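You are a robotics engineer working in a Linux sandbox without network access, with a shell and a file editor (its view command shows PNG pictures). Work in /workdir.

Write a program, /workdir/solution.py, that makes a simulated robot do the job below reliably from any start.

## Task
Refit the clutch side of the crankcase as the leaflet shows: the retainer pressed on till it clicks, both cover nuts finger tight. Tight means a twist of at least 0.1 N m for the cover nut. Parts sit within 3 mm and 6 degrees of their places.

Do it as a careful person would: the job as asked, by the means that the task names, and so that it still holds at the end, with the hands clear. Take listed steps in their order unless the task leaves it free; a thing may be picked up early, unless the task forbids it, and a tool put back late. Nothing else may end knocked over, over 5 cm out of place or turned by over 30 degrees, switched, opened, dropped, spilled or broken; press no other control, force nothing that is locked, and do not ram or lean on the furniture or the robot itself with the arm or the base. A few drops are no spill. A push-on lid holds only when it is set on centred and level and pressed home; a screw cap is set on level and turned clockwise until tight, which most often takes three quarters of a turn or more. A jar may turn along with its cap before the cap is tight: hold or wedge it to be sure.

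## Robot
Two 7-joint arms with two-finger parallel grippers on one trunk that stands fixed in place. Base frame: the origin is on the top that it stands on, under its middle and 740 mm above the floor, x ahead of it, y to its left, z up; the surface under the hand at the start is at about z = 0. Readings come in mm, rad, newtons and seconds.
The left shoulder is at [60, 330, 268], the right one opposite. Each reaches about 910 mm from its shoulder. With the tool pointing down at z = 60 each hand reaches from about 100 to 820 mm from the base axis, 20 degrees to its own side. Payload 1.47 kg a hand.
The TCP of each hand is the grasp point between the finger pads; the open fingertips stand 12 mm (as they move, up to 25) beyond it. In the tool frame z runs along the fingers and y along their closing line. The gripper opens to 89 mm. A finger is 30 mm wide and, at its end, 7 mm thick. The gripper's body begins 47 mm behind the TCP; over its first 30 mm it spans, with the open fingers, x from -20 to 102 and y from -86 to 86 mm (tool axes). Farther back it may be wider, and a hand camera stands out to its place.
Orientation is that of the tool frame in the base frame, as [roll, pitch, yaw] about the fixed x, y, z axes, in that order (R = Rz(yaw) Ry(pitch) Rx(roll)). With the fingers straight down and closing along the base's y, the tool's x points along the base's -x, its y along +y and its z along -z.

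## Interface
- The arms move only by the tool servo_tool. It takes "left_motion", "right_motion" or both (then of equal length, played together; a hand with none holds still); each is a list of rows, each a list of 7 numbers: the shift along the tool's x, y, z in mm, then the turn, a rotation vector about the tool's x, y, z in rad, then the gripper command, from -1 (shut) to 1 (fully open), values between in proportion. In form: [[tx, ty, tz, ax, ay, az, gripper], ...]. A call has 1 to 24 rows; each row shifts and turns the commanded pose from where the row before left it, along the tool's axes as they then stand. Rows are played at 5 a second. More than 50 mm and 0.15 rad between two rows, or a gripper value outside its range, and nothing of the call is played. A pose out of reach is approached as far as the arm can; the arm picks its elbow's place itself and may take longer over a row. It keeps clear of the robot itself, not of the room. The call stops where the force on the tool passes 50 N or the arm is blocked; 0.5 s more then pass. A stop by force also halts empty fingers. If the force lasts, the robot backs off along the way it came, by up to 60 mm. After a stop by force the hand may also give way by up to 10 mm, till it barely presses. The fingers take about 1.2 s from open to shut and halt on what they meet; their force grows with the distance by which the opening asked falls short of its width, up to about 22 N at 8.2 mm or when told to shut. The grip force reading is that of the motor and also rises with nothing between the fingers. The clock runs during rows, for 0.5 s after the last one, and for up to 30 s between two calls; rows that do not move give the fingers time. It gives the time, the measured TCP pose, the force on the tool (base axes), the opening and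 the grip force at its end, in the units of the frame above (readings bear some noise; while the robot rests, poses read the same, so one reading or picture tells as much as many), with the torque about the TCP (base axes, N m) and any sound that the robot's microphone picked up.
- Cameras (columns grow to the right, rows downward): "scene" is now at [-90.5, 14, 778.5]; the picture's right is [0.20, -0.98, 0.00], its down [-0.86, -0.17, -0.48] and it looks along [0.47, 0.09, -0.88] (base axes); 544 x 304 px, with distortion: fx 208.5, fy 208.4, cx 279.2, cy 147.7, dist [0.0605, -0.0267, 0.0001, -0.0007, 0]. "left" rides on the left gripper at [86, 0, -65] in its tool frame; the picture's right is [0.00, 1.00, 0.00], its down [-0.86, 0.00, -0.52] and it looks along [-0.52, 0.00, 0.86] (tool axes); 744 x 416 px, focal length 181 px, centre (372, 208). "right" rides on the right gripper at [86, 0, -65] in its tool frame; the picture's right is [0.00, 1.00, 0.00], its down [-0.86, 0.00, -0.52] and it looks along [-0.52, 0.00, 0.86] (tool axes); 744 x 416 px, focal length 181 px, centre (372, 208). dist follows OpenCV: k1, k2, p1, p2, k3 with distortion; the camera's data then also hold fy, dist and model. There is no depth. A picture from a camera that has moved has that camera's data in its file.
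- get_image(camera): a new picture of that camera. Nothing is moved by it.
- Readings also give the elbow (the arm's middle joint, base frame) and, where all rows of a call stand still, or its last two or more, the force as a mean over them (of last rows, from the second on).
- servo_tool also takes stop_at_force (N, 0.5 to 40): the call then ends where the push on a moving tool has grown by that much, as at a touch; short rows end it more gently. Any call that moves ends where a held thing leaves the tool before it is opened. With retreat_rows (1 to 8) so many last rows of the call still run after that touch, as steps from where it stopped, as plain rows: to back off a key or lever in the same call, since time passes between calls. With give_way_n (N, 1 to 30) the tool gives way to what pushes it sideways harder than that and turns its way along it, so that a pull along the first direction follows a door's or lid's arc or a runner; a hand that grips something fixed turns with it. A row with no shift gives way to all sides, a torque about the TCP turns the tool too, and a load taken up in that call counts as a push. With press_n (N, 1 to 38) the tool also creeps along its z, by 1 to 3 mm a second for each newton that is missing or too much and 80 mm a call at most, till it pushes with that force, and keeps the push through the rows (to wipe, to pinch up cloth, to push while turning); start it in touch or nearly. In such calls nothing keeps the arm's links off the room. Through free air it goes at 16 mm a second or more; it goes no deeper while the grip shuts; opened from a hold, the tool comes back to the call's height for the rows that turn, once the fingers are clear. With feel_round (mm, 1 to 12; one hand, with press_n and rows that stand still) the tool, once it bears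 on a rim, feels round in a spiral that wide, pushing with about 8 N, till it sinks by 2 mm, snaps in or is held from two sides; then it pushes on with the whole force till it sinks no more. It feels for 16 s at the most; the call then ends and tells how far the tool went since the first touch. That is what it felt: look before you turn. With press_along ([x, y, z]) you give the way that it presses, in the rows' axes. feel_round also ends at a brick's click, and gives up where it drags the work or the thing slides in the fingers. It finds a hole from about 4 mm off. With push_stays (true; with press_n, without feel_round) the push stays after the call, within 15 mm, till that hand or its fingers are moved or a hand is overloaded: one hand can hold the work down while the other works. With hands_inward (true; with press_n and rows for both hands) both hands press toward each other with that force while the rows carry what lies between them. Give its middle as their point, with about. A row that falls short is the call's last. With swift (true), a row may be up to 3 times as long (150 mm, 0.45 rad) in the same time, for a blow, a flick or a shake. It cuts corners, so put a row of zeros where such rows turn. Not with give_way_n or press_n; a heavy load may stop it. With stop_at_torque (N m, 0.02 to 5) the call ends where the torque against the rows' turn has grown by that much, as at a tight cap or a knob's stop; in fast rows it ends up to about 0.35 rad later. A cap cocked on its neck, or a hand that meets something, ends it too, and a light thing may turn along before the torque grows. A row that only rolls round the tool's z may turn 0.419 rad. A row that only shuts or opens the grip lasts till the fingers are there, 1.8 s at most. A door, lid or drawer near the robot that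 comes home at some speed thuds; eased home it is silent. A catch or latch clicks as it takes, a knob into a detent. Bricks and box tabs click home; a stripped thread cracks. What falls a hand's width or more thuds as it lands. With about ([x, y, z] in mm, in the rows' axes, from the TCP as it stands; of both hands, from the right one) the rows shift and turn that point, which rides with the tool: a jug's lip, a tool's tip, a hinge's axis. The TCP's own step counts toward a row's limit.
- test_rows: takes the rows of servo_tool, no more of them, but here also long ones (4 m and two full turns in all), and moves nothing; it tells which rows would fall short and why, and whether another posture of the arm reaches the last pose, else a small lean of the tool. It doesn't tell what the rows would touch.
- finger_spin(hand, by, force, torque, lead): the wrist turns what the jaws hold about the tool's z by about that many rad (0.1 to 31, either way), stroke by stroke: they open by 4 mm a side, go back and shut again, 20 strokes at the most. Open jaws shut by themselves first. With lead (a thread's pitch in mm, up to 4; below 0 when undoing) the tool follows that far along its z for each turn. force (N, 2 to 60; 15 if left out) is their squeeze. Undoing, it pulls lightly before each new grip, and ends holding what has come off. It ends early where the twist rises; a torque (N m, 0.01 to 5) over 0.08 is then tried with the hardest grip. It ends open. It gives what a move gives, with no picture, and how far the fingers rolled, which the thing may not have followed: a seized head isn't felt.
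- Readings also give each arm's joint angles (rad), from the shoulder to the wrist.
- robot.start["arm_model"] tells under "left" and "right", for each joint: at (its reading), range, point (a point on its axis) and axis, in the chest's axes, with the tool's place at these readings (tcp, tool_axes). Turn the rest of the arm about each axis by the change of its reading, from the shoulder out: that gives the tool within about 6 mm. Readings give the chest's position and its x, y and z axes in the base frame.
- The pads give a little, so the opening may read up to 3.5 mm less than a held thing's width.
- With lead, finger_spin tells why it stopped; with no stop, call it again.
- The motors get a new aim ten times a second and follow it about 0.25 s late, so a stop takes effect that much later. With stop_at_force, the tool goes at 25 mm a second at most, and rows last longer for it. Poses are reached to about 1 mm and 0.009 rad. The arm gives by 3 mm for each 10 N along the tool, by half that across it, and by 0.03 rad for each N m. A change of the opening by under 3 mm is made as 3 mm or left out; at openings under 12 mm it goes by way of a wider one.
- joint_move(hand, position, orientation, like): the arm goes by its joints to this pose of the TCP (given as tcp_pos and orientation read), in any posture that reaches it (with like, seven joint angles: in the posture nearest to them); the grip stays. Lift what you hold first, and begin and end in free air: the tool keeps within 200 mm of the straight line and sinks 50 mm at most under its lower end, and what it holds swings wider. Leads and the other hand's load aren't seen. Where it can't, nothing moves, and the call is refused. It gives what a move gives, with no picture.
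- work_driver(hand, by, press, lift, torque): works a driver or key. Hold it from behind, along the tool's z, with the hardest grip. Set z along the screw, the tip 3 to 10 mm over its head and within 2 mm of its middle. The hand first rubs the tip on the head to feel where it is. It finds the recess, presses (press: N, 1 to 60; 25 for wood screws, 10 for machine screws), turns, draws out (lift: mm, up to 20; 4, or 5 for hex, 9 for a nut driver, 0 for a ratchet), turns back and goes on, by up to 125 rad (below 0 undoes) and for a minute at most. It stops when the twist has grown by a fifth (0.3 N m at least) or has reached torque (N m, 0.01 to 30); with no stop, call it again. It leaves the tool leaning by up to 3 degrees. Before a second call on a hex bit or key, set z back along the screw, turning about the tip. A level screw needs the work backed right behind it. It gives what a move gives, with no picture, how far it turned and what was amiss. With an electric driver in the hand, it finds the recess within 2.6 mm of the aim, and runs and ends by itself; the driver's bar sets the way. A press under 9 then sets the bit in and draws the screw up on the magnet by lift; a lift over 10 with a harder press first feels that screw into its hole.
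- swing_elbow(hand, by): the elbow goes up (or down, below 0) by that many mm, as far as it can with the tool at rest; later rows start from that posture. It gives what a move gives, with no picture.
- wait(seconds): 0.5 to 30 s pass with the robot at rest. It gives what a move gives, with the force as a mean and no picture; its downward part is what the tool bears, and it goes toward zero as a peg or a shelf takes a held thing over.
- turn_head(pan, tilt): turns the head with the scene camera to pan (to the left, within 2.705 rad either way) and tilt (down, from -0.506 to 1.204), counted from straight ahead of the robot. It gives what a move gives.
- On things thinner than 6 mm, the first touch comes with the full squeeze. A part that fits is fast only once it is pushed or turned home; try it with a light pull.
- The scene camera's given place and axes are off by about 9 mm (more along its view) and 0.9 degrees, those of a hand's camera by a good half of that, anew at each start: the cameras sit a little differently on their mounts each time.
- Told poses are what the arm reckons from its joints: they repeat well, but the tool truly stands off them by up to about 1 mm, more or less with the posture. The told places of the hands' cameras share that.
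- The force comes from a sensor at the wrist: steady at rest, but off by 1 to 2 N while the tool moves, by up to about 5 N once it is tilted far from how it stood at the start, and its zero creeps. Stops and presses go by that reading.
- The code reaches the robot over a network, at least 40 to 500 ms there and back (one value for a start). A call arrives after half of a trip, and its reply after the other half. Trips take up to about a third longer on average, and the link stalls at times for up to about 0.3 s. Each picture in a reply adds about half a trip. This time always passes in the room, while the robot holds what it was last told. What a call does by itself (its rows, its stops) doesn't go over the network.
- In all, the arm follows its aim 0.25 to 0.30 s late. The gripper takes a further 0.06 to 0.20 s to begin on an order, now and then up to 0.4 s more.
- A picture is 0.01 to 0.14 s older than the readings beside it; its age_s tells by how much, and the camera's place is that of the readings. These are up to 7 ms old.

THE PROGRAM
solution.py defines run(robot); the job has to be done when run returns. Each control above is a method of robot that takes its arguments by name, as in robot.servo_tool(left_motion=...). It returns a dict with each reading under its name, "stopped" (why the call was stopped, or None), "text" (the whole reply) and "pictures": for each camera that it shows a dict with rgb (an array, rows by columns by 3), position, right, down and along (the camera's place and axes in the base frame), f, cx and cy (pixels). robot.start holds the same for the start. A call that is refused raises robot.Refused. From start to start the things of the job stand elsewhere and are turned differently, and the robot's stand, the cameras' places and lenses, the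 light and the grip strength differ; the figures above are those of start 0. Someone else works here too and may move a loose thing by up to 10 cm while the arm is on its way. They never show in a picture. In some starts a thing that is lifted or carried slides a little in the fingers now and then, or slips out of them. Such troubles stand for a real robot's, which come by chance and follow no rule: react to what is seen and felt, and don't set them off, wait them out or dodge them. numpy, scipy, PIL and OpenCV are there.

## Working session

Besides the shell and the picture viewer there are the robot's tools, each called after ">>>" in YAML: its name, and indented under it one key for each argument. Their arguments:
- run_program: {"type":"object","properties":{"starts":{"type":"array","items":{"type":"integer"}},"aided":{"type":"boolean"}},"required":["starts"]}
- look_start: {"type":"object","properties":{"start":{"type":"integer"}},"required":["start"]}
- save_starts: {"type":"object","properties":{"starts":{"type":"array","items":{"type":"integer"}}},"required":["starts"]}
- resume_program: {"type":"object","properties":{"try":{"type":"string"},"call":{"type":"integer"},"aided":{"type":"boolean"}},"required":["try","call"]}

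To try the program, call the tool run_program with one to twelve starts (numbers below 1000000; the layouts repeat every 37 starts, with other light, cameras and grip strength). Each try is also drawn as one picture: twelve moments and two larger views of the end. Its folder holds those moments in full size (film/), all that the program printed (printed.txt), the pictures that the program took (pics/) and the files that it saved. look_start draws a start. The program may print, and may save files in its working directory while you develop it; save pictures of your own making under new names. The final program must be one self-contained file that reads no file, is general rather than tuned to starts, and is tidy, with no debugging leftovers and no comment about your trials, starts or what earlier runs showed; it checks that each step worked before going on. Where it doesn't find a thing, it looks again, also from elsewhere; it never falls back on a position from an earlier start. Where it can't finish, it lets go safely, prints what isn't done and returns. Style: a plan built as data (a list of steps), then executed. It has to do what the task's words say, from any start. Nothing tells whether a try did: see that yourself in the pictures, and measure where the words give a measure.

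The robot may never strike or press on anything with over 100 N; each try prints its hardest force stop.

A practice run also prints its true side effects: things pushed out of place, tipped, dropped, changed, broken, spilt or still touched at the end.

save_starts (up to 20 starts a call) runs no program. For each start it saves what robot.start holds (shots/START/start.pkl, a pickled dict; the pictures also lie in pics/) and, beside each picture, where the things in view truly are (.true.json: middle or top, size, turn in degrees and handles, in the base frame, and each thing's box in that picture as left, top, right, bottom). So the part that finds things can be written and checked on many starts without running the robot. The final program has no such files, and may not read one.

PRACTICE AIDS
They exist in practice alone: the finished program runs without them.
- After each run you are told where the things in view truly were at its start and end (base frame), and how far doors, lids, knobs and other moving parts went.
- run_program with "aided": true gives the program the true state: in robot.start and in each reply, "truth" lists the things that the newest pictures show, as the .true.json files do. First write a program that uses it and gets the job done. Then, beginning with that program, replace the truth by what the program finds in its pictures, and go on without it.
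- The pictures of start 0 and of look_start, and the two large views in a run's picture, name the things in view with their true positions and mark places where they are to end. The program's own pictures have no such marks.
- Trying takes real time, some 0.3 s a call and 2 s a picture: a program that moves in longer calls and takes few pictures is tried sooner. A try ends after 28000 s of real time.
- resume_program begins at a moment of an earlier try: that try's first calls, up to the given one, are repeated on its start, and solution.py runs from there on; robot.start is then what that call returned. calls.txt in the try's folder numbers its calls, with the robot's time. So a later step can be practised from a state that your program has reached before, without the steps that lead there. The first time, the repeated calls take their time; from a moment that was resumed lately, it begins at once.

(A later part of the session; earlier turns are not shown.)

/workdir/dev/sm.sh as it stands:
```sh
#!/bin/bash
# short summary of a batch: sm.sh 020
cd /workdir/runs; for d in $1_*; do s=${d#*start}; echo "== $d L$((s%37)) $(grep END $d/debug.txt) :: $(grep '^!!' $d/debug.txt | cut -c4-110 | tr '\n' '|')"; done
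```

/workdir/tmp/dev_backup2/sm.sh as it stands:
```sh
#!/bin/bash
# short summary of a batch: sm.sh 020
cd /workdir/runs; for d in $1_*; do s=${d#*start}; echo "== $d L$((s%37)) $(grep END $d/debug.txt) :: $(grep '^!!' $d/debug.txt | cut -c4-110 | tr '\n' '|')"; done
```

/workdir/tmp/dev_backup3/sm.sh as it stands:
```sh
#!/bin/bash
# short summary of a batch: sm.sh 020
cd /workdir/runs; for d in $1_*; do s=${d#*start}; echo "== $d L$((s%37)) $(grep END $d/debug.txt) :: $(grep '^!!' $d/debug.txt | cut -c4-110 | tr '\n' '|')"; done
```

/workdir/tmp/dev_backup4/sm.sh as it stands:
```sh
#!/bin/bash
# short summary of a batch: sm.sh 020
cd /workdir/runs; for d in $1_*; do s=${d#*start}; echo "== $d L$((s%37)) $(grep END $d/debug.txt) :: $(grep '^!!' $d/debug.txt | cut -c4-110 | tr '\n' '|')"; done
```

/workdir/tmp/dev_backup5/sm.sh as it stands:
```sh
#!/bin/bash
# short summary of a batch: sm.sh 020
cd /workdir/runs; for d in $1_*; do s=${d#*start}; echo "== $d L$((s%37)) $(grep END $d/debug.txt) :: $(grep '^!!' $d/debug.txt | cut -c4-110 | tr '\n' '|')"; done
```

>>> run_program:
  starts: [60,61,62,65,67,68,69,70]

```text
start 60: the program ran to its end; ended at 874 s after 286 calls; force stops 0; side effects: none; picture: runs/034_start60/film.png
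truly, at the start (base frame, mm): needle bearing middle [571.0, 299.0, 7.0], turned -72.0 degrees; clutch drum middle [821.0, 523.0, 13.0], turned 22.0 degrees; rim sprocket middle [691.0, 400.0, 4.0], turned -1.0 degrees; steel side plate middle [323.0, 291.0, 23.0], turned -135.0 degrees; sprocket cover middle [375.0, 164.0, 18.0], turned -130.0 degrees; push-on retainer middle [762.0, 467.0, 5.0], turned 39.0 degrees; cover nut middle [555.0, 238.0, 6.0], turned -83.0 degrees; cover nut middle [224.0, 135.0, 6.0], turned -62.0 degrees; clutch leaflet middle [696.0, 174.0, 133.0], turned -132.0 degrees; narrow parts board middle [292.0, 260.0, 11.0], turned -135.0 degrees
truly, at the end (base frame, mm): sprocket cover middle [512.0, 435.0, 89.0], turned -135.0 degrees; cover nut middle [486.0, 412.0, 101.0], turned -155.0 degrees; cover nut middle [458.0, 383.0, 101.0], turned -33.0 degrees; narrow parts board middle [292.0, 260.0, 11.0], turned -135.0 degrees; clutch leaflet middle [696.0, 174.0, 133.0], turned -132.0 degrees; square parts board middle [695.0, 599.0, 8.0], turned -135.0 degrees
All is fitted and checked.

start 61: the program ran to its end; ended at 1105 s after 438 calls; force stops 0; side effects: none; picture: runs/034_start61/film.png
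truly, at the start (base frame, mm): needle bearing middle [418.0, 531.0, 7.0], turned 152.0 degrees; clutch drum middle [677.0, 428.0, 13.0], turned 120.0 degrees; rim sprocket middle [493.0, 725.0, 4.0], turned 63.0 degrees; steel side plate middle [283.0, 330.0, 23.0], turned -125.0 degrees; sprocket cover middle [363.0, 26.0, 18.0], turned -135.0 degrees; push-on retainer middle [622.0, 618.0, 11.0], turned 98.0 degrees; cover nut middle [535.0, 265.0, 6.0], turned 95.0 degrees; cover nut middle [558.0, 302.0, 6.0], turned 124.0 degrees; narrow parts board middle [258.0, 294.0, 11.0], turned -125.0 degrees; clutch leaflet middle [727.0, 189.0, 133.0], turned -130.0 degrees
truly, at the end (base frame, mm): sprocket cover middle [509.0, 436.0, 89.0], turned -133.0 degrees; cover nut middle [486.0, 412.0, 101.0], turned 29.0 degrees; cover nut middle [458.0, 383.0, 101.0], turned 134.0 degrees; narrow parts board middle [258.0, 294.0, 11.0], turned -125.0 degrees; clutch leaflet middle [727.0, 189.0, 133.0], turned -130.0 degrees; square parts board middle [743.0, 585.0, 8.0], turned -152.0 degrees
first cover nut tight: it slipped out of the fingers
first cover nut tight: it did not come tight
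All is fitted and checked.

start 62: the program ran to its end; ended at 924 s after 315 calls; force stops 0; side effects: none; picture: runs/034_start62/film.png
truly, at the start (base frame, mm): needle bearing middle [347.0, 383.0, 7.0], turned 8.0 degrees; clutch drum middle [577.0, 293.0, 13.0], turned -163.0 degrees; rim sprocket middle [358.0, 546.0, 4.0], turned 125.0 degrees; steel side plate middle [278.0, 203.0, 23.0], turned -140.0 degrees; sprocket cover middle [344.0, -40.0, 18.0], turned 176.0 degrees; push-on retainer middle [543.0, 635.0, 5.0], turned 145.0 degrees; cover nut middle [206.0, 283.0, 6.0], turned -123.0 degrees; cover nut middle [223.0, 412.0, 6.0], turned -18.0 degrees; square parts board middle [624.0, 528.0, 8.0], turned -135.0 degrees; narrow parts board middle [244.0, 174.0, 11.0], turned -140.0 degrees
truly, at the end (base frame, mm): steel side plate middle [401.0, 325.0, 71.0], turned -135.0 degrees; sprocket cover middle [442.0, 364.0, 89.0], turned -135.0 degrees; cover nut middle [416.0, 341.0, 101.0], turned -47.0 degrees; cover nut middle [387.0, 313.0, 101.0], turned -50.0 degrees; narrow parts board middle [244.0, 174.0, 11.0], turned -140.0 degrees; clutch leaflet middle [722.0, 198.0, 133.0], turned -134.0 degrees; square parts board middle [624.0, 528.0, 8.0], turned -135.0 degrees
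All is fitted and checked.

start 65: the program ran to its end; ended at 773 s after 272 calls; force stops 0; side effects: none; picture: runs/034_start65/film.png
truly, at the start (base frame, mm): needle bearing middle [633.0, 403.0, 7.0], turned 117.0 degrees; clutch drum middle [612.0, 560.0, 23.0], turned -7.0 degrees; rim sprocket middle [521.0, 535.0, 14.0], turned 135.0 degrees; steel side plate middle [202.0, 261.0, 23.0], turned -143.0 degrees; sprocket cover middle [329.0, 11.0, 18.0], turned 85.0 degrees; push-on retainer middle [531.0, 265.0, 5.0], turned 171.0 degrees; cover nut middle [402.0, 450.0, 6.0], turned -112.0 degrees; cover nut middle [443.0, 201.0, 6.0], turned 73.0 degrees; square parts board middle [595.0, 578.0, 8.0], turned -136.0 degrees; narrow parts board middle [167.0, 234.0, 11.0], turned -143.0 degrees
truly, at the end (base frame, mm): steel side plate middle [401.0, 327.0, 71.0], turned -135.0 degrees; sprocket cover middle [441.0, 365.0, 89.0], turned -135.0 degrees; cover nut middle [416.0, 341.0, 101.0], turned 72.0 degrees; cover nut middle [387.0, 313.0, 101.0], turned 70.0 degrees; narrow parts board middle [167.0, 234.0, 11.0], turned -143.0 degrees; clutch leaflet middle [722.0, 231.0, 133.0], turned -128.0 degrees; square parts board middle [595.0, 578.0, 8.0], turned -136.0 degrees
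All is fitted and checked.

start 67: the program ran to its end; ended at 794 s after 268 calls; force stops 0; side effects: none; picture: runs/034_start67/film.png
truly, at the start (base frame, mm): needle bearing middle [316.0, 635.0, 7.0], turned -114.0 degrees; clutch drum middle [565.0, 312.0, 13.0], turned 104.0 degrees; rim sprocket middle [709.0, 441.0, 4.0], turned 60.0 degrees; steel side plate middle [216.0, 296.0, 23.0], turned -112.0 degrees; sprocket cover middle [294.0, 63.0, 18.0], turned 136.0 degrees; push-on retainer middle [716.0, 558.0, 15.0], turned -64.0 degrees; cover nut middle [499.0, 281.0, 6.0], turned -13.0 degrees; cover nut middle [156.0, 94.0, 6.0], turned 132.0 degrees; clutch leaflet middle [672.0, 181.0, 133.0], turned -133.0 degrees; narrow parts board middle [199.0, 255.0, 11.0], turned -112.0 degrees
truly, at the end (base frame, mm): steel side plate middle [401.0, 326.0, 71.0], turned -135.0 degrees; sprocket cover middle [440.0, 365.0, 89.0], turned -135.0 degrees; cover nut middle [416.0, 341.0, 101.0], turned 16.0 degrees; cover nut middle [387.0, 313.0, 101.0], turned -166.0 degrees; narrow parts board middle [199.0, 255.0, 11.0], turned -112.0 degrees; clutch leaflet middle [672.0, 181.0, 133.0], turned -133.0 degrees; square parts board middle [620.0, 569.0, 8.0], turned -137.0 degrees
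All is fitted and checked.

start 68: the program ran to its end; ended at 1100 s after 375 calls; force stops 0; side effects: none; picture: runs/034_start68/film.png
truly, at the start (base frame, mm): needle bearing middle [429.0, 492.0, 7.0], turned 152.0 degrees; clutch drum middle [468.0, 244.0, 13.0], turned 142.0 degrees; rim sprocket middle [561.0, 287.0, 4.0], turned 146.0 degrees; steel side plate middle [202.0, 293.0, 23.0], turned -141.0 degrees; sprocket cover middle [332.0, 74.0, 18.0], turned 49.0 degrees; push-on retainer middle [616.0, 600.0, 15.0], turned 132.0 degrees; cover nut middle [446.0, 160.0, 6.0], turned -65.0 degrees; square parts board middle [629.0, 568.0, 8.0], turned -113.0 degrees
truly, at the end (base frame, mm): steel side plate middle [401.0, 327.0, 71.0], turned -135.0 degrees; sprocket cover middle [441.0, 364.0, 89.0], turned -135.0 degrees; cover nut middle [416.0, 341.0, 101.0], turned -47.0 degrees; cover nut middle [387.0, 313.0, 101.0], turned 11.0 degrees; narrow parts board middle [168.0, 266.0, 11.0], turned -141.0 degrees; clutch leaflet middle [730.0, 219.0, 133.0], turned -128.0 degrees; square parts board middle [629.0, 568.0, 8.0], turned -113.0 degrees
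All is fitted and checked.

start 69: the program ran to its end; ended at 1027 s after 382 calls; force stops 0; side effects: none; picture: runs/034_start69/film.png
truly, at the start (base frame, mm): needle bearing middle [565.0, 540.0, 15.0], turned 72.0 degrees; clutch drum middle [466.0, 651.0, 13.0], turned -161.0 degrees; rim sprocket middle [603.0, 590.0, 14.0], turned -145.0 degrees; steel side plate middle [294.0, 450.0, 23.0], turned -108.0 degrees; sprocket cover middle [372.0, 143.0, 18.0], turned -125.0 degrees; push-on retainer middle [599.0, 677.0, 5.0], turned 136.0 degrees; cover nut middle [268.0, 184.0, 6.0], turned 169.0 degrees; cover nut middle [215.0, 201.0, 6.0], turned -141.0 degrees; narrow parts board middle [281.0, 408.0, 11.0], turned -108.0 degrees; square parts board middle [706.0, 588.0, 8.0], turned -143.0 degrees
truly, at the end (base frame, mm): sprocket cover middle [510.0, 437.0, 89.0], turned -133.0 degrees; cover nut middle [486.0, 412.0, 101.0], turned -151.0 degrees; cover nut middle [458.0, 383.0, 101.0], turned 101.0 degrees; narrow parts board middle [281.0, 408.0, 11.0], turned -108.0 degrees; clutch leaflet middle [769.0, 317.0, 133.0], turned -128.0 degrees; square parts board middle [706.0, 588.0, 8.0], turned -143.0 degrees
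cover on the studs: it slipped out of the fingers
second cover nut tight: something is in the fingers' way
second cover nut tight: something is in the fingers' way
second cover nut tight: it slipped out of the fingers
All is fitted and checked.

start 70: the program ran to its end; ended at 1690 s after 629 calls; force stops 0; side effects: none; picture: runs/034_start70/film.png
truly, at the start (base frame, mm): needle bearing middle [717.0, 454.0, 7.0], turned 92.0 degrees; clutch drum middle [436.0, 695.0, 13.0], turned 171.0 degrees; rim sprocket middle [736.0, 336.0, 4.0], turned -101.0 degrees; steel side plate middle [258.0, 201.0, 23.0], turned -136.0 degrees; sprocket cover middle [294.0, 77.0, 18.0], turned 42.0 degrees; push-on retainer middle [610.0, 309.0, 5.0], turned 57.0 degrees; cover nut middle [200.0, 274.0, 6.0], turned -24.0 degrees; cover nut middle [320.0, 257.0, 8.0], turned 124.0 degrees; clutch leaflet middle [598.0, 56.0, 133.0], turned -134.0 degrees; narrow parts board middle [226.0, 171.0, 11.0], turned -136.0 degrees; square parts board middle [624.0, 528.0, 8.0], turned -135.0 degrees
truly, at the end (base frame, mm): steel side plate middle [401.0, 327.0, 71.0], turned -135.0 degrees; sprocket cover middle [441.0, 365.0, 89.0], turned -135.0 degrees; cover nut middle [416.0, 341.0, 101.0], turned 71.0 degrees; cover nut middle [387.0, 313.0, 101.0], turned 130.0 degrees; narrow parts board middle [226.0, 171.0, 11.0], turned -136.0 degrees; clutch leaflet middle [598.0, 56.0, 133.0], turned -134.0 degrees; square parts board middle [624.0, 528.0, 8.0], turned -135.0 degrees
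second cover nut tight: it is no longer where it was
second cover nut tight: the cover nut is nowhere to be seen
All is fitted and checked.
```

```bash
cd /workdir; bash dev/sm.sh 034; grep -n -A80 "STEP second" runs/034_start70/debug.txt | grep -v "grip?" | cut -c1-170 | head -120
```

```text
== 034_start60 L23 END 874 mem 308 cpu 58 :: All is fitted and checked.|
== 034_start61 L24 END 1105 mem 333 cpu 104 :: first cover nut tight: it slipped out of the fingers|first cover nut tight: it did not come tight|All is fitted and checked.|
== 034_start62 L25 END 924 mem 311 cpu 68 :: All is fitted and checked.|
== 034_start65 L28 END 773 mem 294 cpu 57 :: All is fitted and checked.|
== 034_start67 L30 END 794 mem 295 cpu 55 :: All is fitted and checked.|
== 034_start68 L31 END 1100 mem 379 cpu 128 :: All is fitted and checked.|
== 034_start69 L32 END 1027 mem 316 cpu 101 :: cover on the studs: it slipped out of the fingers|second cover nut tight: something is in the fingers' way|second cover nut tight: something is in the fingers' way|second cover nut tight: it slipped out of the fingers|All is fitted and checked.|
== 034_start70 L33 END 1690 mem 383 cpu 359 :: second cover nut tight: it is no longer where it was|second cover nut tight: the cover nut is nowhere to be seen|All is fitted and checked.|
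126:STEP second cover nut tight 755
127-  inspect cover nut 0.28 0.32 [192.8  -5.9   7.6] tilt 90.2 yaw 86.5
128-  inspect cover nut 0.37 0.32 [191.2  -5.7   8.3] tilt 94.9 yaw 81.6
130-  again [ 0.04 -0.12  0.45] 0.16
131-!! second cover nut tight: it is no longer where it was
132:STEP second cover nut tight 784
133-  inspect cover nut 0.28 0.32 [191.7  -5.7   7.7] tilt 91.5 yaw 85.3
134-  inspect cover nut 0.25 0.24 [205.3  -4.3  11.7] tilt 92.6 yaw 84.8
135-  raise elbow [-0.16 -0.7   0.63  2.94  0.13  0.78  1.39] 692.0305363112725
136-  raised [ 0.08 -0.62  0.34  2.94 -0.15  0.78  1.59] 713.9409556092612
137-  inspect cover nut -0.69 0.05 [100.3 -48.4  16.3] tilt 0.0 yaw -163.8
138-  raise elbow [ 1.7  -0.44 -0.63  3.01  0.09  0.5  -1.62] 654.5758617114361
139-  raised [ 1.58 -0.41 -0.47  3.    0.24  0.51 -1.73] 661.0142495965434
140-  inspect cover nut 0.02 0.02 [542.7 -36.1  12.2] tilt 0.0 yaw -164.6
141-  comb 0.27 [191.2  -6.5   7.9] tilt 92.7 yaw 88.2
142-  comb 0.33 [168.8 -56.4   8.7] tilt 13.8 yaw -167.4
143-  comb 0.24 [170.3  51.2  20. ] tilt 95.5 yaw -173.8
144-  comb 0.34 [166.1 -20.8  63.2] tilt 104.1 yaw 75.6
145-  inspect cover nut 0.18 0.22 [161.2 -29.4  63.1] tilt 96.2 yaw -171.8
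146-  comb 0.21 [143.1  13.4  64.8] tilt 88.8 yaw 91.4
147-  comb 0.17 [166.2 -48.6  26.8] tilt 48.4 yaw -169.3
148-  comb 0.21 [149.7 -30.8  62.8] tilt 92.5 yaw -164.2
149-  comb 0.25 [143.9  29.3  55.7] tilt 92.8 yaw 71.3
150-  comb 0.28 [168.8 -55.9   8.6] tilt 0.0 yaw 134.0
151-  comb 0.36 [168.   59.5   6.2] tilt 11.2 yaw 153.3
152-  comb 0.32 [160.4  61.8  33.9] tilt 95.6 yaw -141.4
153-  comb 0.34 [137.9  21.3  78.3] tilt 94.8 yaw 55.3
154-  comb 0.37 [141.9  31.5 113.2] tilt 95.0 yaw 57.3
155-  inspect cover nut 0.29 0.33 [134.3  38.2 117.2] tilt 96.0 yaw 84.3
156-  inspect cover nut 0.14 0.03 [134.1  38.  116.6] tilt 92.7 yaw 85.7
157-  comb 0.16 [116.6  41.6  26.1] tilt 94.1 yaw 163.2
158-  comb 0.29 [ 79.    5.8 101.7] tilt 0.0 yaw 148.3
159-  inspect cover nut 0.24 0.24 [129.8  32.6  78.7] tilt 0.0 yaw -175.1
160-  inspect cover nut 0.18 0.1 [136.7  34.8  68.6] tilt 98.8 yaw 79.0
161-  inspect cover nut 0.21 0.53 [ 69.2   4.5 111.2] tilt 150.4 yaw -158.1
162-  inspect cover nut 0.2 0.55 [70.1  0.1 94.3] tilt 0.0 yaw 151.1
163-  inspect cover nut 0.05 0.05 [107.1 -61.8  17.2] tilt 0.0 yaw -153.8
164-  inspect cover nut 0.28 0.32 [205.2  -8.4  11.1] tilt 96.2 yaw 83.4
165-  inspect cover nut 0.23 0.31 [197.4   0.5  10.5] tilt 72.0 yaw 170.1
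166-  inspect cover nut 0.21 0.21 [133.8  31.9  71. ] tilt 0.0 yaw 171.4
167-  inspect cover nut 0.18 0.14 [134.2  30.9  68.3] tilt 0.0 yaw 140.5
168-  inspect cover nut 0.02 0.02 [543.1 -46.5   3.1] tilt 0.0 yaw 166.1
169-  raise elbow [ 0.52 -0.52 -0.78  2.96 -0.27  0.85 -2.39] 745.738965566426
170-  raised [ 0.17 -0.42 -0.35  2.96  0.02  0.83 -2.61] 697.662842013651
171-  inspect cover nut 0.02 0.02 [265.6 -95.9  -0.1] tilt 0.0 yaw 179.9
172-  inspect cover nut 0.07 0.11 [245.2 -25.4  30.3] tilt 91.0 yaw 179.3
173-  raise elbow [ 0.04 -0.58  0.41  2.9   0.02  1.01 -0.79] 701.1422491201286
174-  raised [ 0.17 -0.56  0.27  2.9  -0.07  1.01 -0.72] 710.400802294701
175-  inspect cover nut 0.07 0.11 [249.2  -4.1  33.9] tilt 103.5 yaw -162.4
176-  raise elbow [ 0.39 -0.82  0.36  3.03  0.14  1.18 -0.53] 785.9220257766991
177-  raised [ 0.53 -0.79  0.2   3.03  0.03  1.17 -0.43] 790.2285218484071
178-  inspect cover nut 0.07 0.11 [310.1 -12.7  28.2] tilt 76.1 yaw 158.4
179-  raise elbow [ 0.96 -1.4   0.21  2.94  0.2   1.6  -0.27] 903.4168154729855
180-  raised [ 1.08 -1.38  0.13  2.94  0.13  1.58 -0.17] 894.2171429447881
181-  inspect cover nut 0.12 0.12 [-58.1 265.5  -0.3] tilt 0.0 yaw 167.1
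182-  inspect cover nut 0.18 0.22 [-65.6 415.1  20. ] tilt 63.2 yaw 143.7
183-  inspect cover nut 0.09 0.09 [-14.3   8.7 108.4] tilt 0.0 yaw 136.9
184-  raise elbow [-0.07 -0.35  0.92  2.91 -0.56  0.62  2.18] 641.2469450942904
185-  raised [ 0.05 -0.3   0.77  2.9  -0.66  0.65  2.26] 640.3944193432372
186-  inspect cover nut -0.83 0.04 [138.4  12.1  32.4] tilt 100.1 yaw -171.3
187-  inspect cover nut 0.17 0.21 [-59.7  69.9  29.6] tilt 90.1 yaw -176.7
188-  inspect cover nut 0.1 0.14 [ 15.2 -60.8  16.4] tilt 71.0 yaw 130.1
189-  inspect cover nut 0.18 0.26 [ 54.2 -61.4  14.4] tilt 103.6 yaw 74.4
190-  comb 0.23 [44.5 48.7 49.6] tilt 0.0 yaw 140.5
191-  comb 0.2 [41.1 49.  53.5] tilt 18.7 yaw 161.8
192-  comb 0.16 [74.1 42.7 50.1] tilt 0.0 yaw -159.0
193-  comb 0.16 [ 20.  -56.8  56.8] tilt 0.0 yaw 179.4
194-  comb 0.15 [13.2 53.9 51.9] tilt 0.0 yaw -171.0
195-  comb 0.17 [ -4.3 -62.   69.8] tilt 46.1 yaw 139.8
196-  comb 0.3 [100.9 -69.4  51.4] tilt 0.0 yaw 159.3
197-  comb 0.16 [138.2  40.9 114.2] tilt 94.1 yaw 81.0
198-  comb 0.24 [-24.6 -63.7  75.1] tilt 97.8 yaw 79.9
199-  comb 0.27 [137.5 -63.4  21.3] tilt 0.0 yaw -135.9
200-  comb 0.39 [148.5 -13.   77.1] tilt 128.7 yaw -132.2
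201-  inspect cover nut 0.18 0.22 [146.6 -18.5  79.9] tilt 73.6 yaw -153.2
202-  comb 0.35 [168.5 -18.6  61.4] tilt 105.4 yaw 73.9
203-  raise elbow [-0.26 -0.61  0.41  2.78  0.2   1.24 -0.2 ] 672.9337972549081
204-  raised [-0.1  -0.58  0.25  2.79  0.12  1.22 -0.12] 690.5361510403874
205-  inspect cover nut 0.24 0.28 [144.  -17.6  57.6] tilt 89.8 yaw 88.7
206-  inspect cover nut 0.14 0.23 [149.4 -23.   58.9] tilt 132.1 yaw 52.2
207-  comb 0.24 [-38.3 -50.4  56.9] tilt 48.4 yaw 167.6
208-  comb 0.38 [165.5 -50.1  21.5] tilt 46.8 yaw 153.9
209-  inspect cover nut 0.32 0.47 [169.2 -56.3   6.6] tilt 18.1 yaw 144.0
210-  inspect cover nut 0.31 0.19 [169.5 -56.4   8.5] tilt 20.4 yaw -179.3
211-  comb 0.28 [-67.    0.4  71.9] tilt 93.2 yaw 88.0
212-  comb 0.23 [-66.7  -3.1  67.3] tilt 92.9 yaw 87.8
--
239:STEP second cover nut tight 1310
240-  inspect cover nut 0.31 0.35 [191.6  -6.2   6.8] tilt 92.4 yaw 88.3
241-  inspect cover nut 0.25 0.2 [191.2  -6.    9.5] tilt 94.0 yaw 87.7
242-  inspect cover nut -0.01 0.03 [109.8 -43.4  30.4] tilt 90.7 yaw -172.9
243-  inspect cover nut 0.15 0.19 [92.2 69.7 15.4] tilt 97.0 yaw 180.0
244-  comb 0.29 [190.9  -6.6   8. ] tilt 93.8 yaw 87.6
245-  comb 0.33 [169.  -56.5   9.2] tilt 16.8 yaw -167.9
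246-  comb 0.24 [171.9  51.8  13.6] tilt 94.0 yaw -174.9
247-  comb 0.33 [166.  -20.8  63.3] tilt 104.3 yaw 75.3
248-  comb 0.16 [145.   12.   14.2] tilt 88.0 yaw 91.6
249-  comb 0.23 [143.3  10.1  59.9] tilt 88.3 yaw 91.7
250-  comb 0.17 [164.  -44.   23.3] tilt 17.7 yaw 178.5
251-  comb 0.28 [142.2  29.   74.1] tilt 97.6 yaw 51.4
252-  comb 0.28 [169.  -55.9   9. ] tilt 0.0 yaw 134.7
253-  comb 0.3 [168.4  59.6   5.5] tilt 9.9 yaw 149.7
254-  comb 0.41 [168.1  59.4   7.4] tilt 15.1 yaw 138.6
255-  comb 0.34 [138.   21.6  80.9] tilt 92.9 yaw 59.8
256-  inspect cover nut 0.27 0.27 [130.3  33.1  80.4] tilt 0.0 yaw 172.7
257-  inspect cover nut 0.17 0.14 [131.4  30.8  71.4] tilt 0.0 yaw -105.2
258-  comb 0.36 [142.1  31.5 113.4] tilt 96.3 yaw 56.5
259-  inspect cover nut 0.41 0.45 [138.9  38.4 115.1] tilt 97.6 yaw 52.4
260-  raise elbow [-0.43 -0.43  0.74  2.67 -0.02  0.78  1.49] 622.5819619562583
261-  raised [-0.31 -0.39  0.61  2.67 -0.11  0.78  1.57] 631.7709741318407
262-  inspect cover nut 0.16 -0.0 [138.7  38.7 116.6] tilt 97.2 yaw 52.2
263-  comb 0.22 [115.1  41.8  19.3] tilt 92.2 yaw 176.3
264-  comb 0.31 [ 79.2   5.8 101.5] tilt 0.0 yaw 148.5
265-  raise elbow [-0.37 -0.38  1.11  2.81 -0.32  0.76  2.2 ] 617.703976502245
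266-  raised [ 0.1  -0.21  0.59  2.78 -0.6   0.86  2.41] 621.932995534683
267-  inspect cover nut 0.25 0.29 [155.2 -29.9  71.1] tilt 96.5 yaw -172.2
268-  inspect cover nut 0.1 0.06 [153.5 -24.5  63. ] tilt 93.7 yaw -176.7
269-  inspect cover nut 0.32 0.54 [70.5  0.8 97.6] tilt 0.0 yaw 146.8
270-  inspect cover nut 0.25 0.59 [69.8  0.3 94.5] tilt 0.0 yaw -151.0
271-  raise elbow [ 0.57 -0.67 -0.63  2.85 -0.85  0.82 -1.79] 777.5603986872529
```

```bash
cd /workdir; grep -A60 "STEP first" runs/034_start61/debug.txt | grep -v "grip?" | cut -c1-220 | head -70; echo ======; grep -A100 "STEP cover" runs/034_start69/debug.txt | grep -v "grip?" | cut -c1-200 | head -110
```

```text
STEP first cover nut tight 446
  inspect cover nut 0.62 0.62 [139.  138.   -0.3] tilt 0.0 yaw 168.9
  raise elbow [-0.59  0.41  0.71  2.17 -0.41  0.69 -1.83] 536.0135434296948
  raised [-0.46  0.38  0.58  2.17 -0.32  0.68 -1.89] 526.1010458727912
  inspect cover nut 0.68 0.67 [139.1 137.9  -0.1] tilt 0.0 yaw 170.0
  again [ 0.11 -0.21  0.  ] 0.59
  shut 13.3 [-0.37  0.16  0.1 ] [ 0.9  0.  -0.1]
  again [-0.86 -0.45  0.  ] 0.2
  held [-0.66  0.34 27.91]
!! first cover nut tight: it slipped out of the fingers
STEP first cover nut tight 479
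  inspect cover nut 0.22 0.26 [91.2 36.6 99.3] tilt 98.5 yaw 67.6
  inspect cover nut 0.07 0.04 [ 85.6  35.4 105.5] tilt 73.4 yaw 94.2
  inspect cover nut 0.48 0.55 [-78.2 -57.6   9.8] tilt 0.0 yaw -158.0
  inspect cover nut 0.23 0.29 [-78.4 -57.6   8.2] tilt 9.2 yaw 173.2
  inspect cover nut 0.41 0.52 [-78.2  57.8   7.6] tilt 18.2 yaw 138.4
  inspect cover nut 0.33 0.2 [-78.2  57.5   9.1] tilt 18.4 yaw 136.2
  comb 0.17 [93.9 41.1 53.5] tilt 0.0 yaw -126.2
  comb 0.23 [71.2 44.7 62.5] tilt 38.0 yaw 123.8
  comb 0.6 [95.7 67.5  7.6] tilt 0.0 yaw -130.4
  inspect cover nut 0.66 0.66 [94.7 67.7 12.2] tilt 0.0 yaw 176.1
  inspect cover nut 0.64 0.6 [95.4 68.1  8.3] tilt 0.0 yaw 172.8
  again [ 0.19 -0.29  0.  ] 0.67
  shut 13.3 [0.4  0.19 0.57] [ 1.  -0.1 -0.2]
  again [-0.5   0.69  0.  ] 0.12
  held [-5.77  0.23 28.53]
  hover slid [-1.98  0.04 -0.  ] [-0.   -0.    0.08] 0.34 case [-0.12 -0.23  0.  ] 0.52 open 12.7
  lowered [ 69.9  -0.3 102.1] tilt 0.0 yaw -120.0 False
  spin {'torque': 0.15} [ 63.5   3.9 131.1] tilt 179.5 yaw 169.7 the grip shut on nothing ['fingers rolled: 2.793'] 0.0 0.419
!! first cover nut tight: it did not come tight
  unwound [-0.19 -0.17 -0.07  1.55 -0.01  1.76  0.01]
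STEP first cover nut tight 592
  inspect cover nut 0.28 0.38 [62.2  3.1 94.8] tilt 30.3 yaw 139.9
  inspect cover nut 0.2 0.52 [ 64.3   7.8 103.3] tilt 0.0 yaw 179.5
  inspect cover nut 0.13 0.17 [-30.8 -65.6  21.3] tilt 96.8 yaw 79.8
  inspect cover nut 0.28 0.32 [-29.5 -65.4  20. ] tilt 97.3 yaw 80.6
  raise elbow [ 0.11  0.57 -0.67  1.91  0.48  0.83  0.28] 469.33465190197694
  raised [ 0.02  0.54 -0.57  1.91  0.41  0.81  0.33] 483.55209453572945
  inspect cover nut -0.31 0.14 [-12.4 -52.3  25.2] tilt 142.7 yaw 142.4
  comb 0.61 [57.9  7.9 95.4] tilt 0.0 yaw -162.5
  inspect cover nut 0.55 0.55 [57.4  8.  92.6] tilt 0.0 yaw 140.0
  inspect cover nut 0.55 0.55 [57.9  7.9 95.1] tilt 0.0 yaw 140.6
  again [0.25 0.33 0.  ] 0.46
  shut 13.3 [ 0.44 -0.01  0.2 ] [ 1.3  0.6 -0.2]
  again [-0.49 -0.64  0.  ] 0.24
  held [ 7.05  0.13 30.83]
  raise elbow [-0.09  0.72 -0.71  1.72  0.58  1.38  0.02] 483.8066848499768
  raised [-0.3   0.62 -0.44  1.73  0.41  1.31  0.13] 521.64118905019
  set down [ -32.2 -147.8    2.7] tilt 0.4 yaw 164.9 stopped in row 12 (left hand): the force on the tool changed by as much as was asked; the commanded pose now lies on the row's line, as far along as the tool got
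  inspect cover nut 0.5 0.5 [ -37.1 -149.2    0.2] tilt 0.0 yaw 162.2
  inspect cover nut 0.51 0.46 [ -37.2 -149.2    0.3] tilt 0.0 yaw 163.3
  check [ 0.7 -2.8 72. ] tilt 0.0 yaw 1.8 0.65 proud -0.7 23.9
  inspect cover nut 0.55 0.55 [ -37.4 -149.5    1.4] tilt 0.0 yaw 165.3
  inspect cover nut 0.52 0.43 [ -37.1 -149.4   -0.1] tilt 0.0 yaw 163.5
  again [-0.  -0.3  0. ] 0.52
  shut 13.3 [0.68 0.01 0.63] [ 1.2  0.3 -0.3]
  again [-0.52 -0.44  0.  ] 0.28
  held [-0.8   0.19 28.73]
  hover slid [-0.07  0.03  0.  ] [0.   0.   0.14] 0.18 case [-0.06 -0.08  0.  ] 0.52 open 13.3
  lowered [ 70.3  -0.2 102.4] tilt 0.3 yaw 120.2 True
  spin {'torque': 0.15} [ 69.3   0.3 128.2] tilt 179.6 yaw -10.8 None ['fingers rolled: 18.5'] 21.3 -2.724
  spin {'torque': 0.15} [ 69.2  -0.1 124.9] tilt 179.5 yaw -10.9 None ['fingers rolled: 18.85'] 21.3 -2.747
  spin {'torque': 0.15} [ 69.4  -0.1 124.6] tilt 179.5 yaw 138.2 the twist at the wrist rose to the torque asked for ['fingers rolled: 0.367'] 21.3 -0.141
  spin {'torque': 0.125} [ 69.2   0.1 124.5] tilt 179.4 yaw 134.4 the twist at the wrist rose to the torque asked for ['fingers rolled: 0.017'] 21.3 -0.208
  check [69.8 -0.2 95. ] tilt 0.0 yaw 46.4 0.57 proud -0.3 9.9
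STEP second cover nut tight 893
  inspect cover nut 0.56 0.56 [ 96.8 128.4  -1.2] tilt 0.0 yaw 140.8
  inspect cover nut 0.62 0.59 [ 96.6 128.5  -0.1] tilt 0.0 yaw 140.3
  again [-0.31  0.06  0.  ] 0.57
  shut 13.3 [-0.8  -0.18 -0.42] [0.8 0.5 0. ]
======
STEP cover on the studs 339
  raise elbow [-0.07 -0.45  0.88  2.86  0.24  0.41  0.74] 656.7913221249731
  raised [ 0.47 -0.32  0.21  2.86 -0.38  0.43  1.18] 660.9958772238874
  inspect cover 0.8 0.8 [304.5 103.6   1.4] tilt 0.3 yaw 10.3
  inspect cover 0.76 0.73 [304.4 103.6   1.1] tilt 1.2 yaw 10.8
  again [-0.16  0.07  0.  ] 0.74
  shut 50.2 [-0.26 -1.01  0.11] [-0.6 -0.4  0.9]
  again [0.55 0.37 0.  ] 0.68
  held [ 0.69 -0.32 47.84]
!! cover on the studs: it slipped out of the fingers
STEP cover on the studs 371
  inspect cover 0.27 0.31 [296.9 109.7   0.8] tilt 0.8 yaw 137.5
  inspect cover 0.25 0.31 [294.6 109.    2.2] tilt 3.9 yaw 176.4
  raise elbow [ 0.6  -0.73 -0.42  2.97 -0.36  0.89  0.26] 784.9581846518855
  raised [ 0.49 -0.7  -0.29  2.98 -0.25  0.86  0.17] 772.7163966528545
  inspect cover 0.79 0.79 [296.6 110.2   0.9] tilt 0.3 yaw 7.0
  inspect cover 0.8 0.73 [296.8 110.5   1.5] tilt 0.4 yaw 7.3
  again [0.11 1.01 0.  ] 0.73
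  shut 50.2 [ 0.16 -0.32  0.68] [-0.1 -0.2  0.4]
  again [-0.07  0.22  0.  ] 0.68
  held [-0.05 -0.23 47.91]
  hover slid [0.63 1.08 0.88] [-1.62  0.19  0.78] 0.41 case [-0.78  0.79  0.  ] 0.56 open 48.8
  lowered [ 0.2 -1.  84.3] tilt 0.3 yaw 0.1 True
  press 8 {'feel_round': 3} [-0.5 -3.7 75.7] tilt 0.6 yaw 1.5 stopped in row 4 (left hand): it sank and bears again, or is held from two sides; the commanded pose is now the measured one ['the left to
  lowered [-0.4 -3.7 75.7] tilt 0.6 yaw 1.3 True
  check [-0.  -3.5 72. ] tilt 0.0 yaw 2.2 0.67 proud -0.2 23.8
STEP first cover nut tight 465
  inspect cover nut 0.59 0.59 [385.5  10.3   0.9] tilt 0.0 yaw -178.2
  inspect cover nut 0.57 0.48 [385.5  10.1  -0.3] tilt 0.0 yaw -174.7
  again [0.46 0.98 0.  ] 0.65
  shut 13.2 [-0.07  0.13 -0.83] [-0.4 -0.5 -0.3]
  again [-0.16  0.47  0.  ] 0.51
  held [-0.21 -0.38 27.2 ]
  hover slid [-0.19  0.1   0.  ] [-0.    0.    0.13] 0.28 case [-0.22  0.21  0.  ] 0.54 open 13.2
  lowered [ 70.2  -0.6 101.9] tilt 0.0 yaw -120.3 True
  spin {'torque': 0.15} [ 69.4   0.2 125.3] tilt 179.8 yaw 0.2 None ['fingers rolled: 18.326'] 21.4 -2.562
  spin {'torque': 0.15} [ 70.    0.2 121.4] tilt 179.2 yaw -0.5 None ['fingers rolled: 18.85'] 21.1 -2.588
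  spin {'torque': 0.15} [ 70.3   0.3 121.3] tilt 179.0 yaw -162.9 the twist at the wrist rose to the torque asked for ['fingers rolled: 0.541'] 21.4 0.855
  spin {'torque': 0.125} [ 70.1   0.2 121.2] tilt 179.0 yaw -166.3 the twist at the wrist rose to the torque asked for ['fingers rolled: 0.017'] 21.4 0.798
  check [70.1 -0.1 95. ] tilt 0.0 yaw 44.7 0.65 proud -0.3 8.2
STEP second cover nut tight 674
  inspect cover nut 0.64 0.64 [410.9 -38.8   1.2] tilt 0.0 yaw -177.0
  inspect cover nut 0.71 0.7 [410.8 -39.6  -0.1] tilt 0.0 yaw 172.3
  again [0.44 0.22 0.  ] 0.65
  touched 27.893698742669674 [ 0.1 -0.3 -0.1] spare 6
!! second cover nut tight: something is in the fingers' way
STEP second cover nut tight 698
  raise elbow [ 0.28 -0.62  0.47  2.96  0.28  1.08 -0.24] 728.0735940058361
  raised [ 0.41 -0.59  0.33  2.96  0.19  1.06 -0.16] 730.8417540431434
  inspect cover nut 0.63 0.63 [411.  -38.9   1.4] tilt 0.0 yaw -178.1
  raise elbow [ 0.14 -0.57  0.89  2.98  0.73  0.68  2.09] 702.6066614824608
  raised [ 0.39 -0.47  0.58  3.    0.46  0.59  2.27] 698.2435491756951
  inspect cover nut 0.63 0.56 [410.9 -39.3   0.6] tilt 0.0 yaw 175.0
  again [0.34 0.62 0.  ] 0.66
  touched 26.908509401106837 [ 0.1 -0.4  0.1] spare 6
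!! second cover nut tight: something is in the fingers' way
  unwound [-0.2  -0.17 -0.05  1.55 -0.01  1.76  0.01]
STEP second cover nut tight 727
  inspect cover nut 0.63 0.63 [410.8 -38.7   1.7] tilt 0.0 yaw -176.4
  raise elbow [ 0.49 -0.7   0.43  3.05  0.03  0.93 -0.97] 763.4369397438152
  raised [ 0.61 -0.67  0.27  3.05 -0.1   0.93 -0.88] 762.1051131524663
  inspect cover nut 0.66 0.6 [411.  -39.4   0.6] tilt 0.0 yaw 174.6
  again [ 0.44 -0.17  0.  ] 0.65
  shut 12.9 [-0.    0.3   0.28] [ 0.2 -0.3  0. ]
  again [ 0.4  -0.36  0.  ] 0.27
  held [ 0.44 -0.28 27.6 ]
!! second cover nut tight: it slipped out of the fingers
  unwound [-0.26 -0.17  0.    1.55 -0.    1.76  0.  ]
STEP second cover nut tight 766
  inspect cover nut 0.05 0.09 [119.8 -12.8 119.7] tilt 103.8 yaw 171.9
  inspect cover nut 0.32 0.36 [-73.6  52.4  21.6] tilt 95.9 yaw -18.0
  inspect cover nut 0.42 0.27 [-78.8  57.5  10.2] tilt 15.6 yaw 171.7
  inspect cover nut 0.15 0.19 [-29.8 -66.   21.1] tilt 98.1 yaw 78.1
  comb 0.22 [116.8  34.2  71.2] tilt 65.5 yaw 119.7
  comb 0.61 [156.8  12.1   5.1] tilt 9.9 yaw 155.0
  inspect cover nut 0.74 0.74 [158.2  14.4  12.2] tilt 0.0 yaw 152.7
  inspect cover nut 0.71 0.6 [158.3  13.9   8.7] tilt 0.0 yaw 155.3
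  again [-0.   -0.36  0.  ] 0.67
  shut 13.2 [-0.4  -0.83  0.29] [-0.2 -0.7 -0.1]
  again [ 0.37 -0.05  0.  ] 0.21
  held [-11.1   -0.47  28.01]
  hover slid [-0.3  -0.13  0.  ] [-0.   -0.    0.15] 0.45 case [-0.04 -0.44  0.  ] 0.53 open 13.2
  lowered [109.4   0.3 103.5] tilt 0.2 yaw -45.0 True
  spin {'torque': 0.15} [110.7   0.8 126.9] tilt 179.2 yaw -6.2 None ['fingers rolled: 18.675'] 20.5 -2.62
  spin {'torque': 0.15} [109.4   0.8 123. ] tilt 179.4 yaw -7.0 None ['fingers rolled: 15.708'] 21.4 -2.628
  spin {'torque': 0.15} [109.4   0.7 123.3] tilt 179.3 yaw 145.5 the twist at the wrist rose to the torque asked for ['fingers rolled: 3.194'] 21.4 0.028
  spin {'torque': 0.125} [109.3   0.9 122.5] tilt 179.4 yaw 82.0 the twist at the wrist rose to the torque asked for ['fingers rolled: 1.03'] 20.8 -1.075
  check [110.    0.6  95. ] tilt 0.0 yaw -0.4 0.54 proud -0.3 9.2
END 1027 mem 316 cpu 101
!! All is fitted and checked.
```

```bash
cd /workdir; head -c 600 runs/034_start69/calls.txt; echo; awk '$0 ~ / 69[0-9]\./ || $0 ~ / 68[5-9]\./' runs/034_start69/calls.txt | cut -c1-330 | tail -20; grep -B3 "touched 27" runs/034_start69/debug.txt | cut -c1-200
```

```text
1 5.8 s servo_tool
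2 8.3 s servo_tool
3 12.0 s servo_tool
4 12.1 s get_image
5 16.4 s servo_tool
6 16.4 s get_image
7 20.7 s servo_tool
8 20.8 s get_image
9 23.2 s test_rows
10 27.9 s servo_tool
11 28.0 s get_image
12 28.1 s test_rows
13 30.6 s servo_tool
14 30.7 s get_image
15 30.8 s test_rows
16 33.5 s servo_tool
17 33.5 s get_image
18 33.7 s test_rows
19 36.5 s servo_tool
20 36.6 s get_image
21 36.8 s test_rows
22 39.4 s servo_tool
23 39.5 s get_image
24 39.7 s test_rows
25 42.5 s servo_tool
26 42.6 s get_image
27 42.8 s test_rows
28 45.8 s servo_tool
29 47.0 s swing_elbow
30 47.1 s get_ima
280 685.0 s servo_tool
281 685.1 s get_image
282 687.6 s test_rows
283 692.5 s servo_tool
284 692.6 s get_image
285 694.3 s servo_tool
286 695.2 s servo_tool
287 696.2 s servo_tool
288 697.8 s servo_tool
289 698.0 s test_rows
  inspect cover nut 0.71 0.7 [410.8 -39.6  -0.1] tilt 0.0 yaw 172.3
  grip? cost 3.60 lean -0.00 tool [410.8 -39.6  27.9] tilt 180.0 yaw 82.3 held [ 0.    0.   27.96] open 27.0 later 0.0
  again [0.44 0.22 0.  ] 0.65
  touched 27.893698742669674 [ 0.1 -0.3 -0.1] spare 6
```

```bash
cd /workdir; for d in runs/02[37]_* runs/03[124]_*; do awk -v d=$d '/^STEP/{nut=($0 ~ /nut/)} nut&&/held \[/&&!/grip/{h=$0} nut&&/hover/{hv=$0; sub(/\] \[.*/,"",hv)} nut&&/lowered/{l=$0; sub(/tilt.*yaw [-0-9.]*/,"",l); first=1} nut&&/spin/&&first{first=0; s=$0; sub(/spin \{[^}]*\}/,"",s); sub(/tilt.*yaw [-0-9.]*/,"",s); print substr(d,6), h, hv, l, substr(s,1,60)}' $d/debug.txt; done | sed 's/  */ /g' | awk '{ if ($0 ~ /False/ || $0 ~ /nothing/ || $0 ~ /held \[ ?-?([3-9]|1[0-9])\./) print }' | cut -c1-200
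```

```text
023_start44 held [-0.61 -0.54 28.4 ] hover slid [-0.22 -0.07 -0. lowered [ 69.4 0. 101.8] False spin [ 69.6 0.4 125.4] None ['fingers rolled: 18.5'] 21
027_start94 held [-4.58 0.3 28.2 ] hover slid [-0.67 -0.07 0. lowered [109.9 -1.4 102. ] True [110.6 -0. 129.5] None ['fingers rolled: 19.373'] 21.2
031_start248 held [-5.68 0.13 28.9 ] hover slid [-0.14 -0.05 0. lowered [ 70.1 -0.2 103.4] True [ 70.1 -0.3 128.8] None ['fingers rolled: 18.326'] 21.2
031_start48 held [-0.58 -0.08 28.46] hover slid [-0.15 -0.08 0. lowered [110.2 0.4 100.7] False [110.3 0.5 125.5] None ['fingers rolled: 19.199'] 21.2
032_start56 held [-10.29 -0.06 27.88] hover slid [-0.22 -0.08 -0. lowered [ 70. -0. 103.4] True [ 69.2 0. 127.8] None ['fingers rolled: 18.326'] 21.1
032_start58 held [-10.6 0.15 33.56] hover slid [-0.37 -0.17 -0. lowered [110.7 -0.7 102.2] True [109.5 -0.2 130.9] None ['fingers rolled: 18.85'] 21.2 
034_start61 held [-5.77 0.23 28.53] hover slid [-1.98 0.04 -0. lowered [ 69.9 -0.3 102.1] False [ 63.5 3.9 131.1] the grip shut on nothing ['fingers r
034_start62 held [-0.39 0.27 27.48] hover slid [-0.18 -0.01 0. lowered [ 70.4 -0. 102.3] False [ 69.8 0.4 127.4] None ['fingers rolled: 19.199'] 21.1
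034_start65 held [-9.85 0.08 28.24] hover slid [-0.25 0.17 -0. lowered [ 70.4 0.2 102.5] True [ 70.5 0.2 127.4] None ['fingers rolled: 18.5'] 21.2 -
034_start69 held [-11.1 -0.47 28.01] hover slid [-0.3 -0.13 0. lowered [109.4 0.3 103.5] True [110.7 0.8 126.9] None ['fingers rolled: 18.675'] 20.5
```

```bash
cd /workdir; export OMP_NUM_THREADS=1; cat dev/vw.py; python dev/vw.py 034_start70 756 790 "(320,257,8)" 40 400
```

```text
"""vw.py run tag-substring first count [point in base coords] : crops of logged pictures"""
import sys,glob
from data import *
def shots(run):
    L=readlog(glob.glob('/workdir/runs/%s*'%run)[0]);out=[]
    for l in L:
        h=H();h.eye=l['eye'];h.grey=l.get('grey',np.zeros(3));x=mkshot(h,l['told'],l['rgb'],l['opening']);x.tag=l['tag'];x.time=l['time'];x.held=l.get('held');x.opening=l['opening'];out.append(x)
    return out
if __name__=='__main__':
    S=[x for x in shots(sys.argv[1]) if float(sys.argv[2])<=x.time<=float(sys.argv[3])];ims=[]
    c=eval(sys.argv[4]) if len(sys.argv)>4 else None;mm=float(sys.argv[5]) if len(sys.argv)>5 else 60
    for x in S:
        if c is not None and (carry(inverse(x.camera),c)[2]<20 or norm(x.camera[:3,3]-c)>(float(sys.argv[6]) if len(sys.argv)>6 else 260)): continue
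        im=crop(x,np.array(c,float),mm,360) if c is not None else cv2.resize(x.rgb.astype(np.uint8),(558,312))
        cv2.putText(im,'%.0f'%x.time,(3,15),0,.5,(255,0,0),1);ims.append(im)
    mont(ims[:12],4 if c is not None else 3,'tmp/a.png')
```

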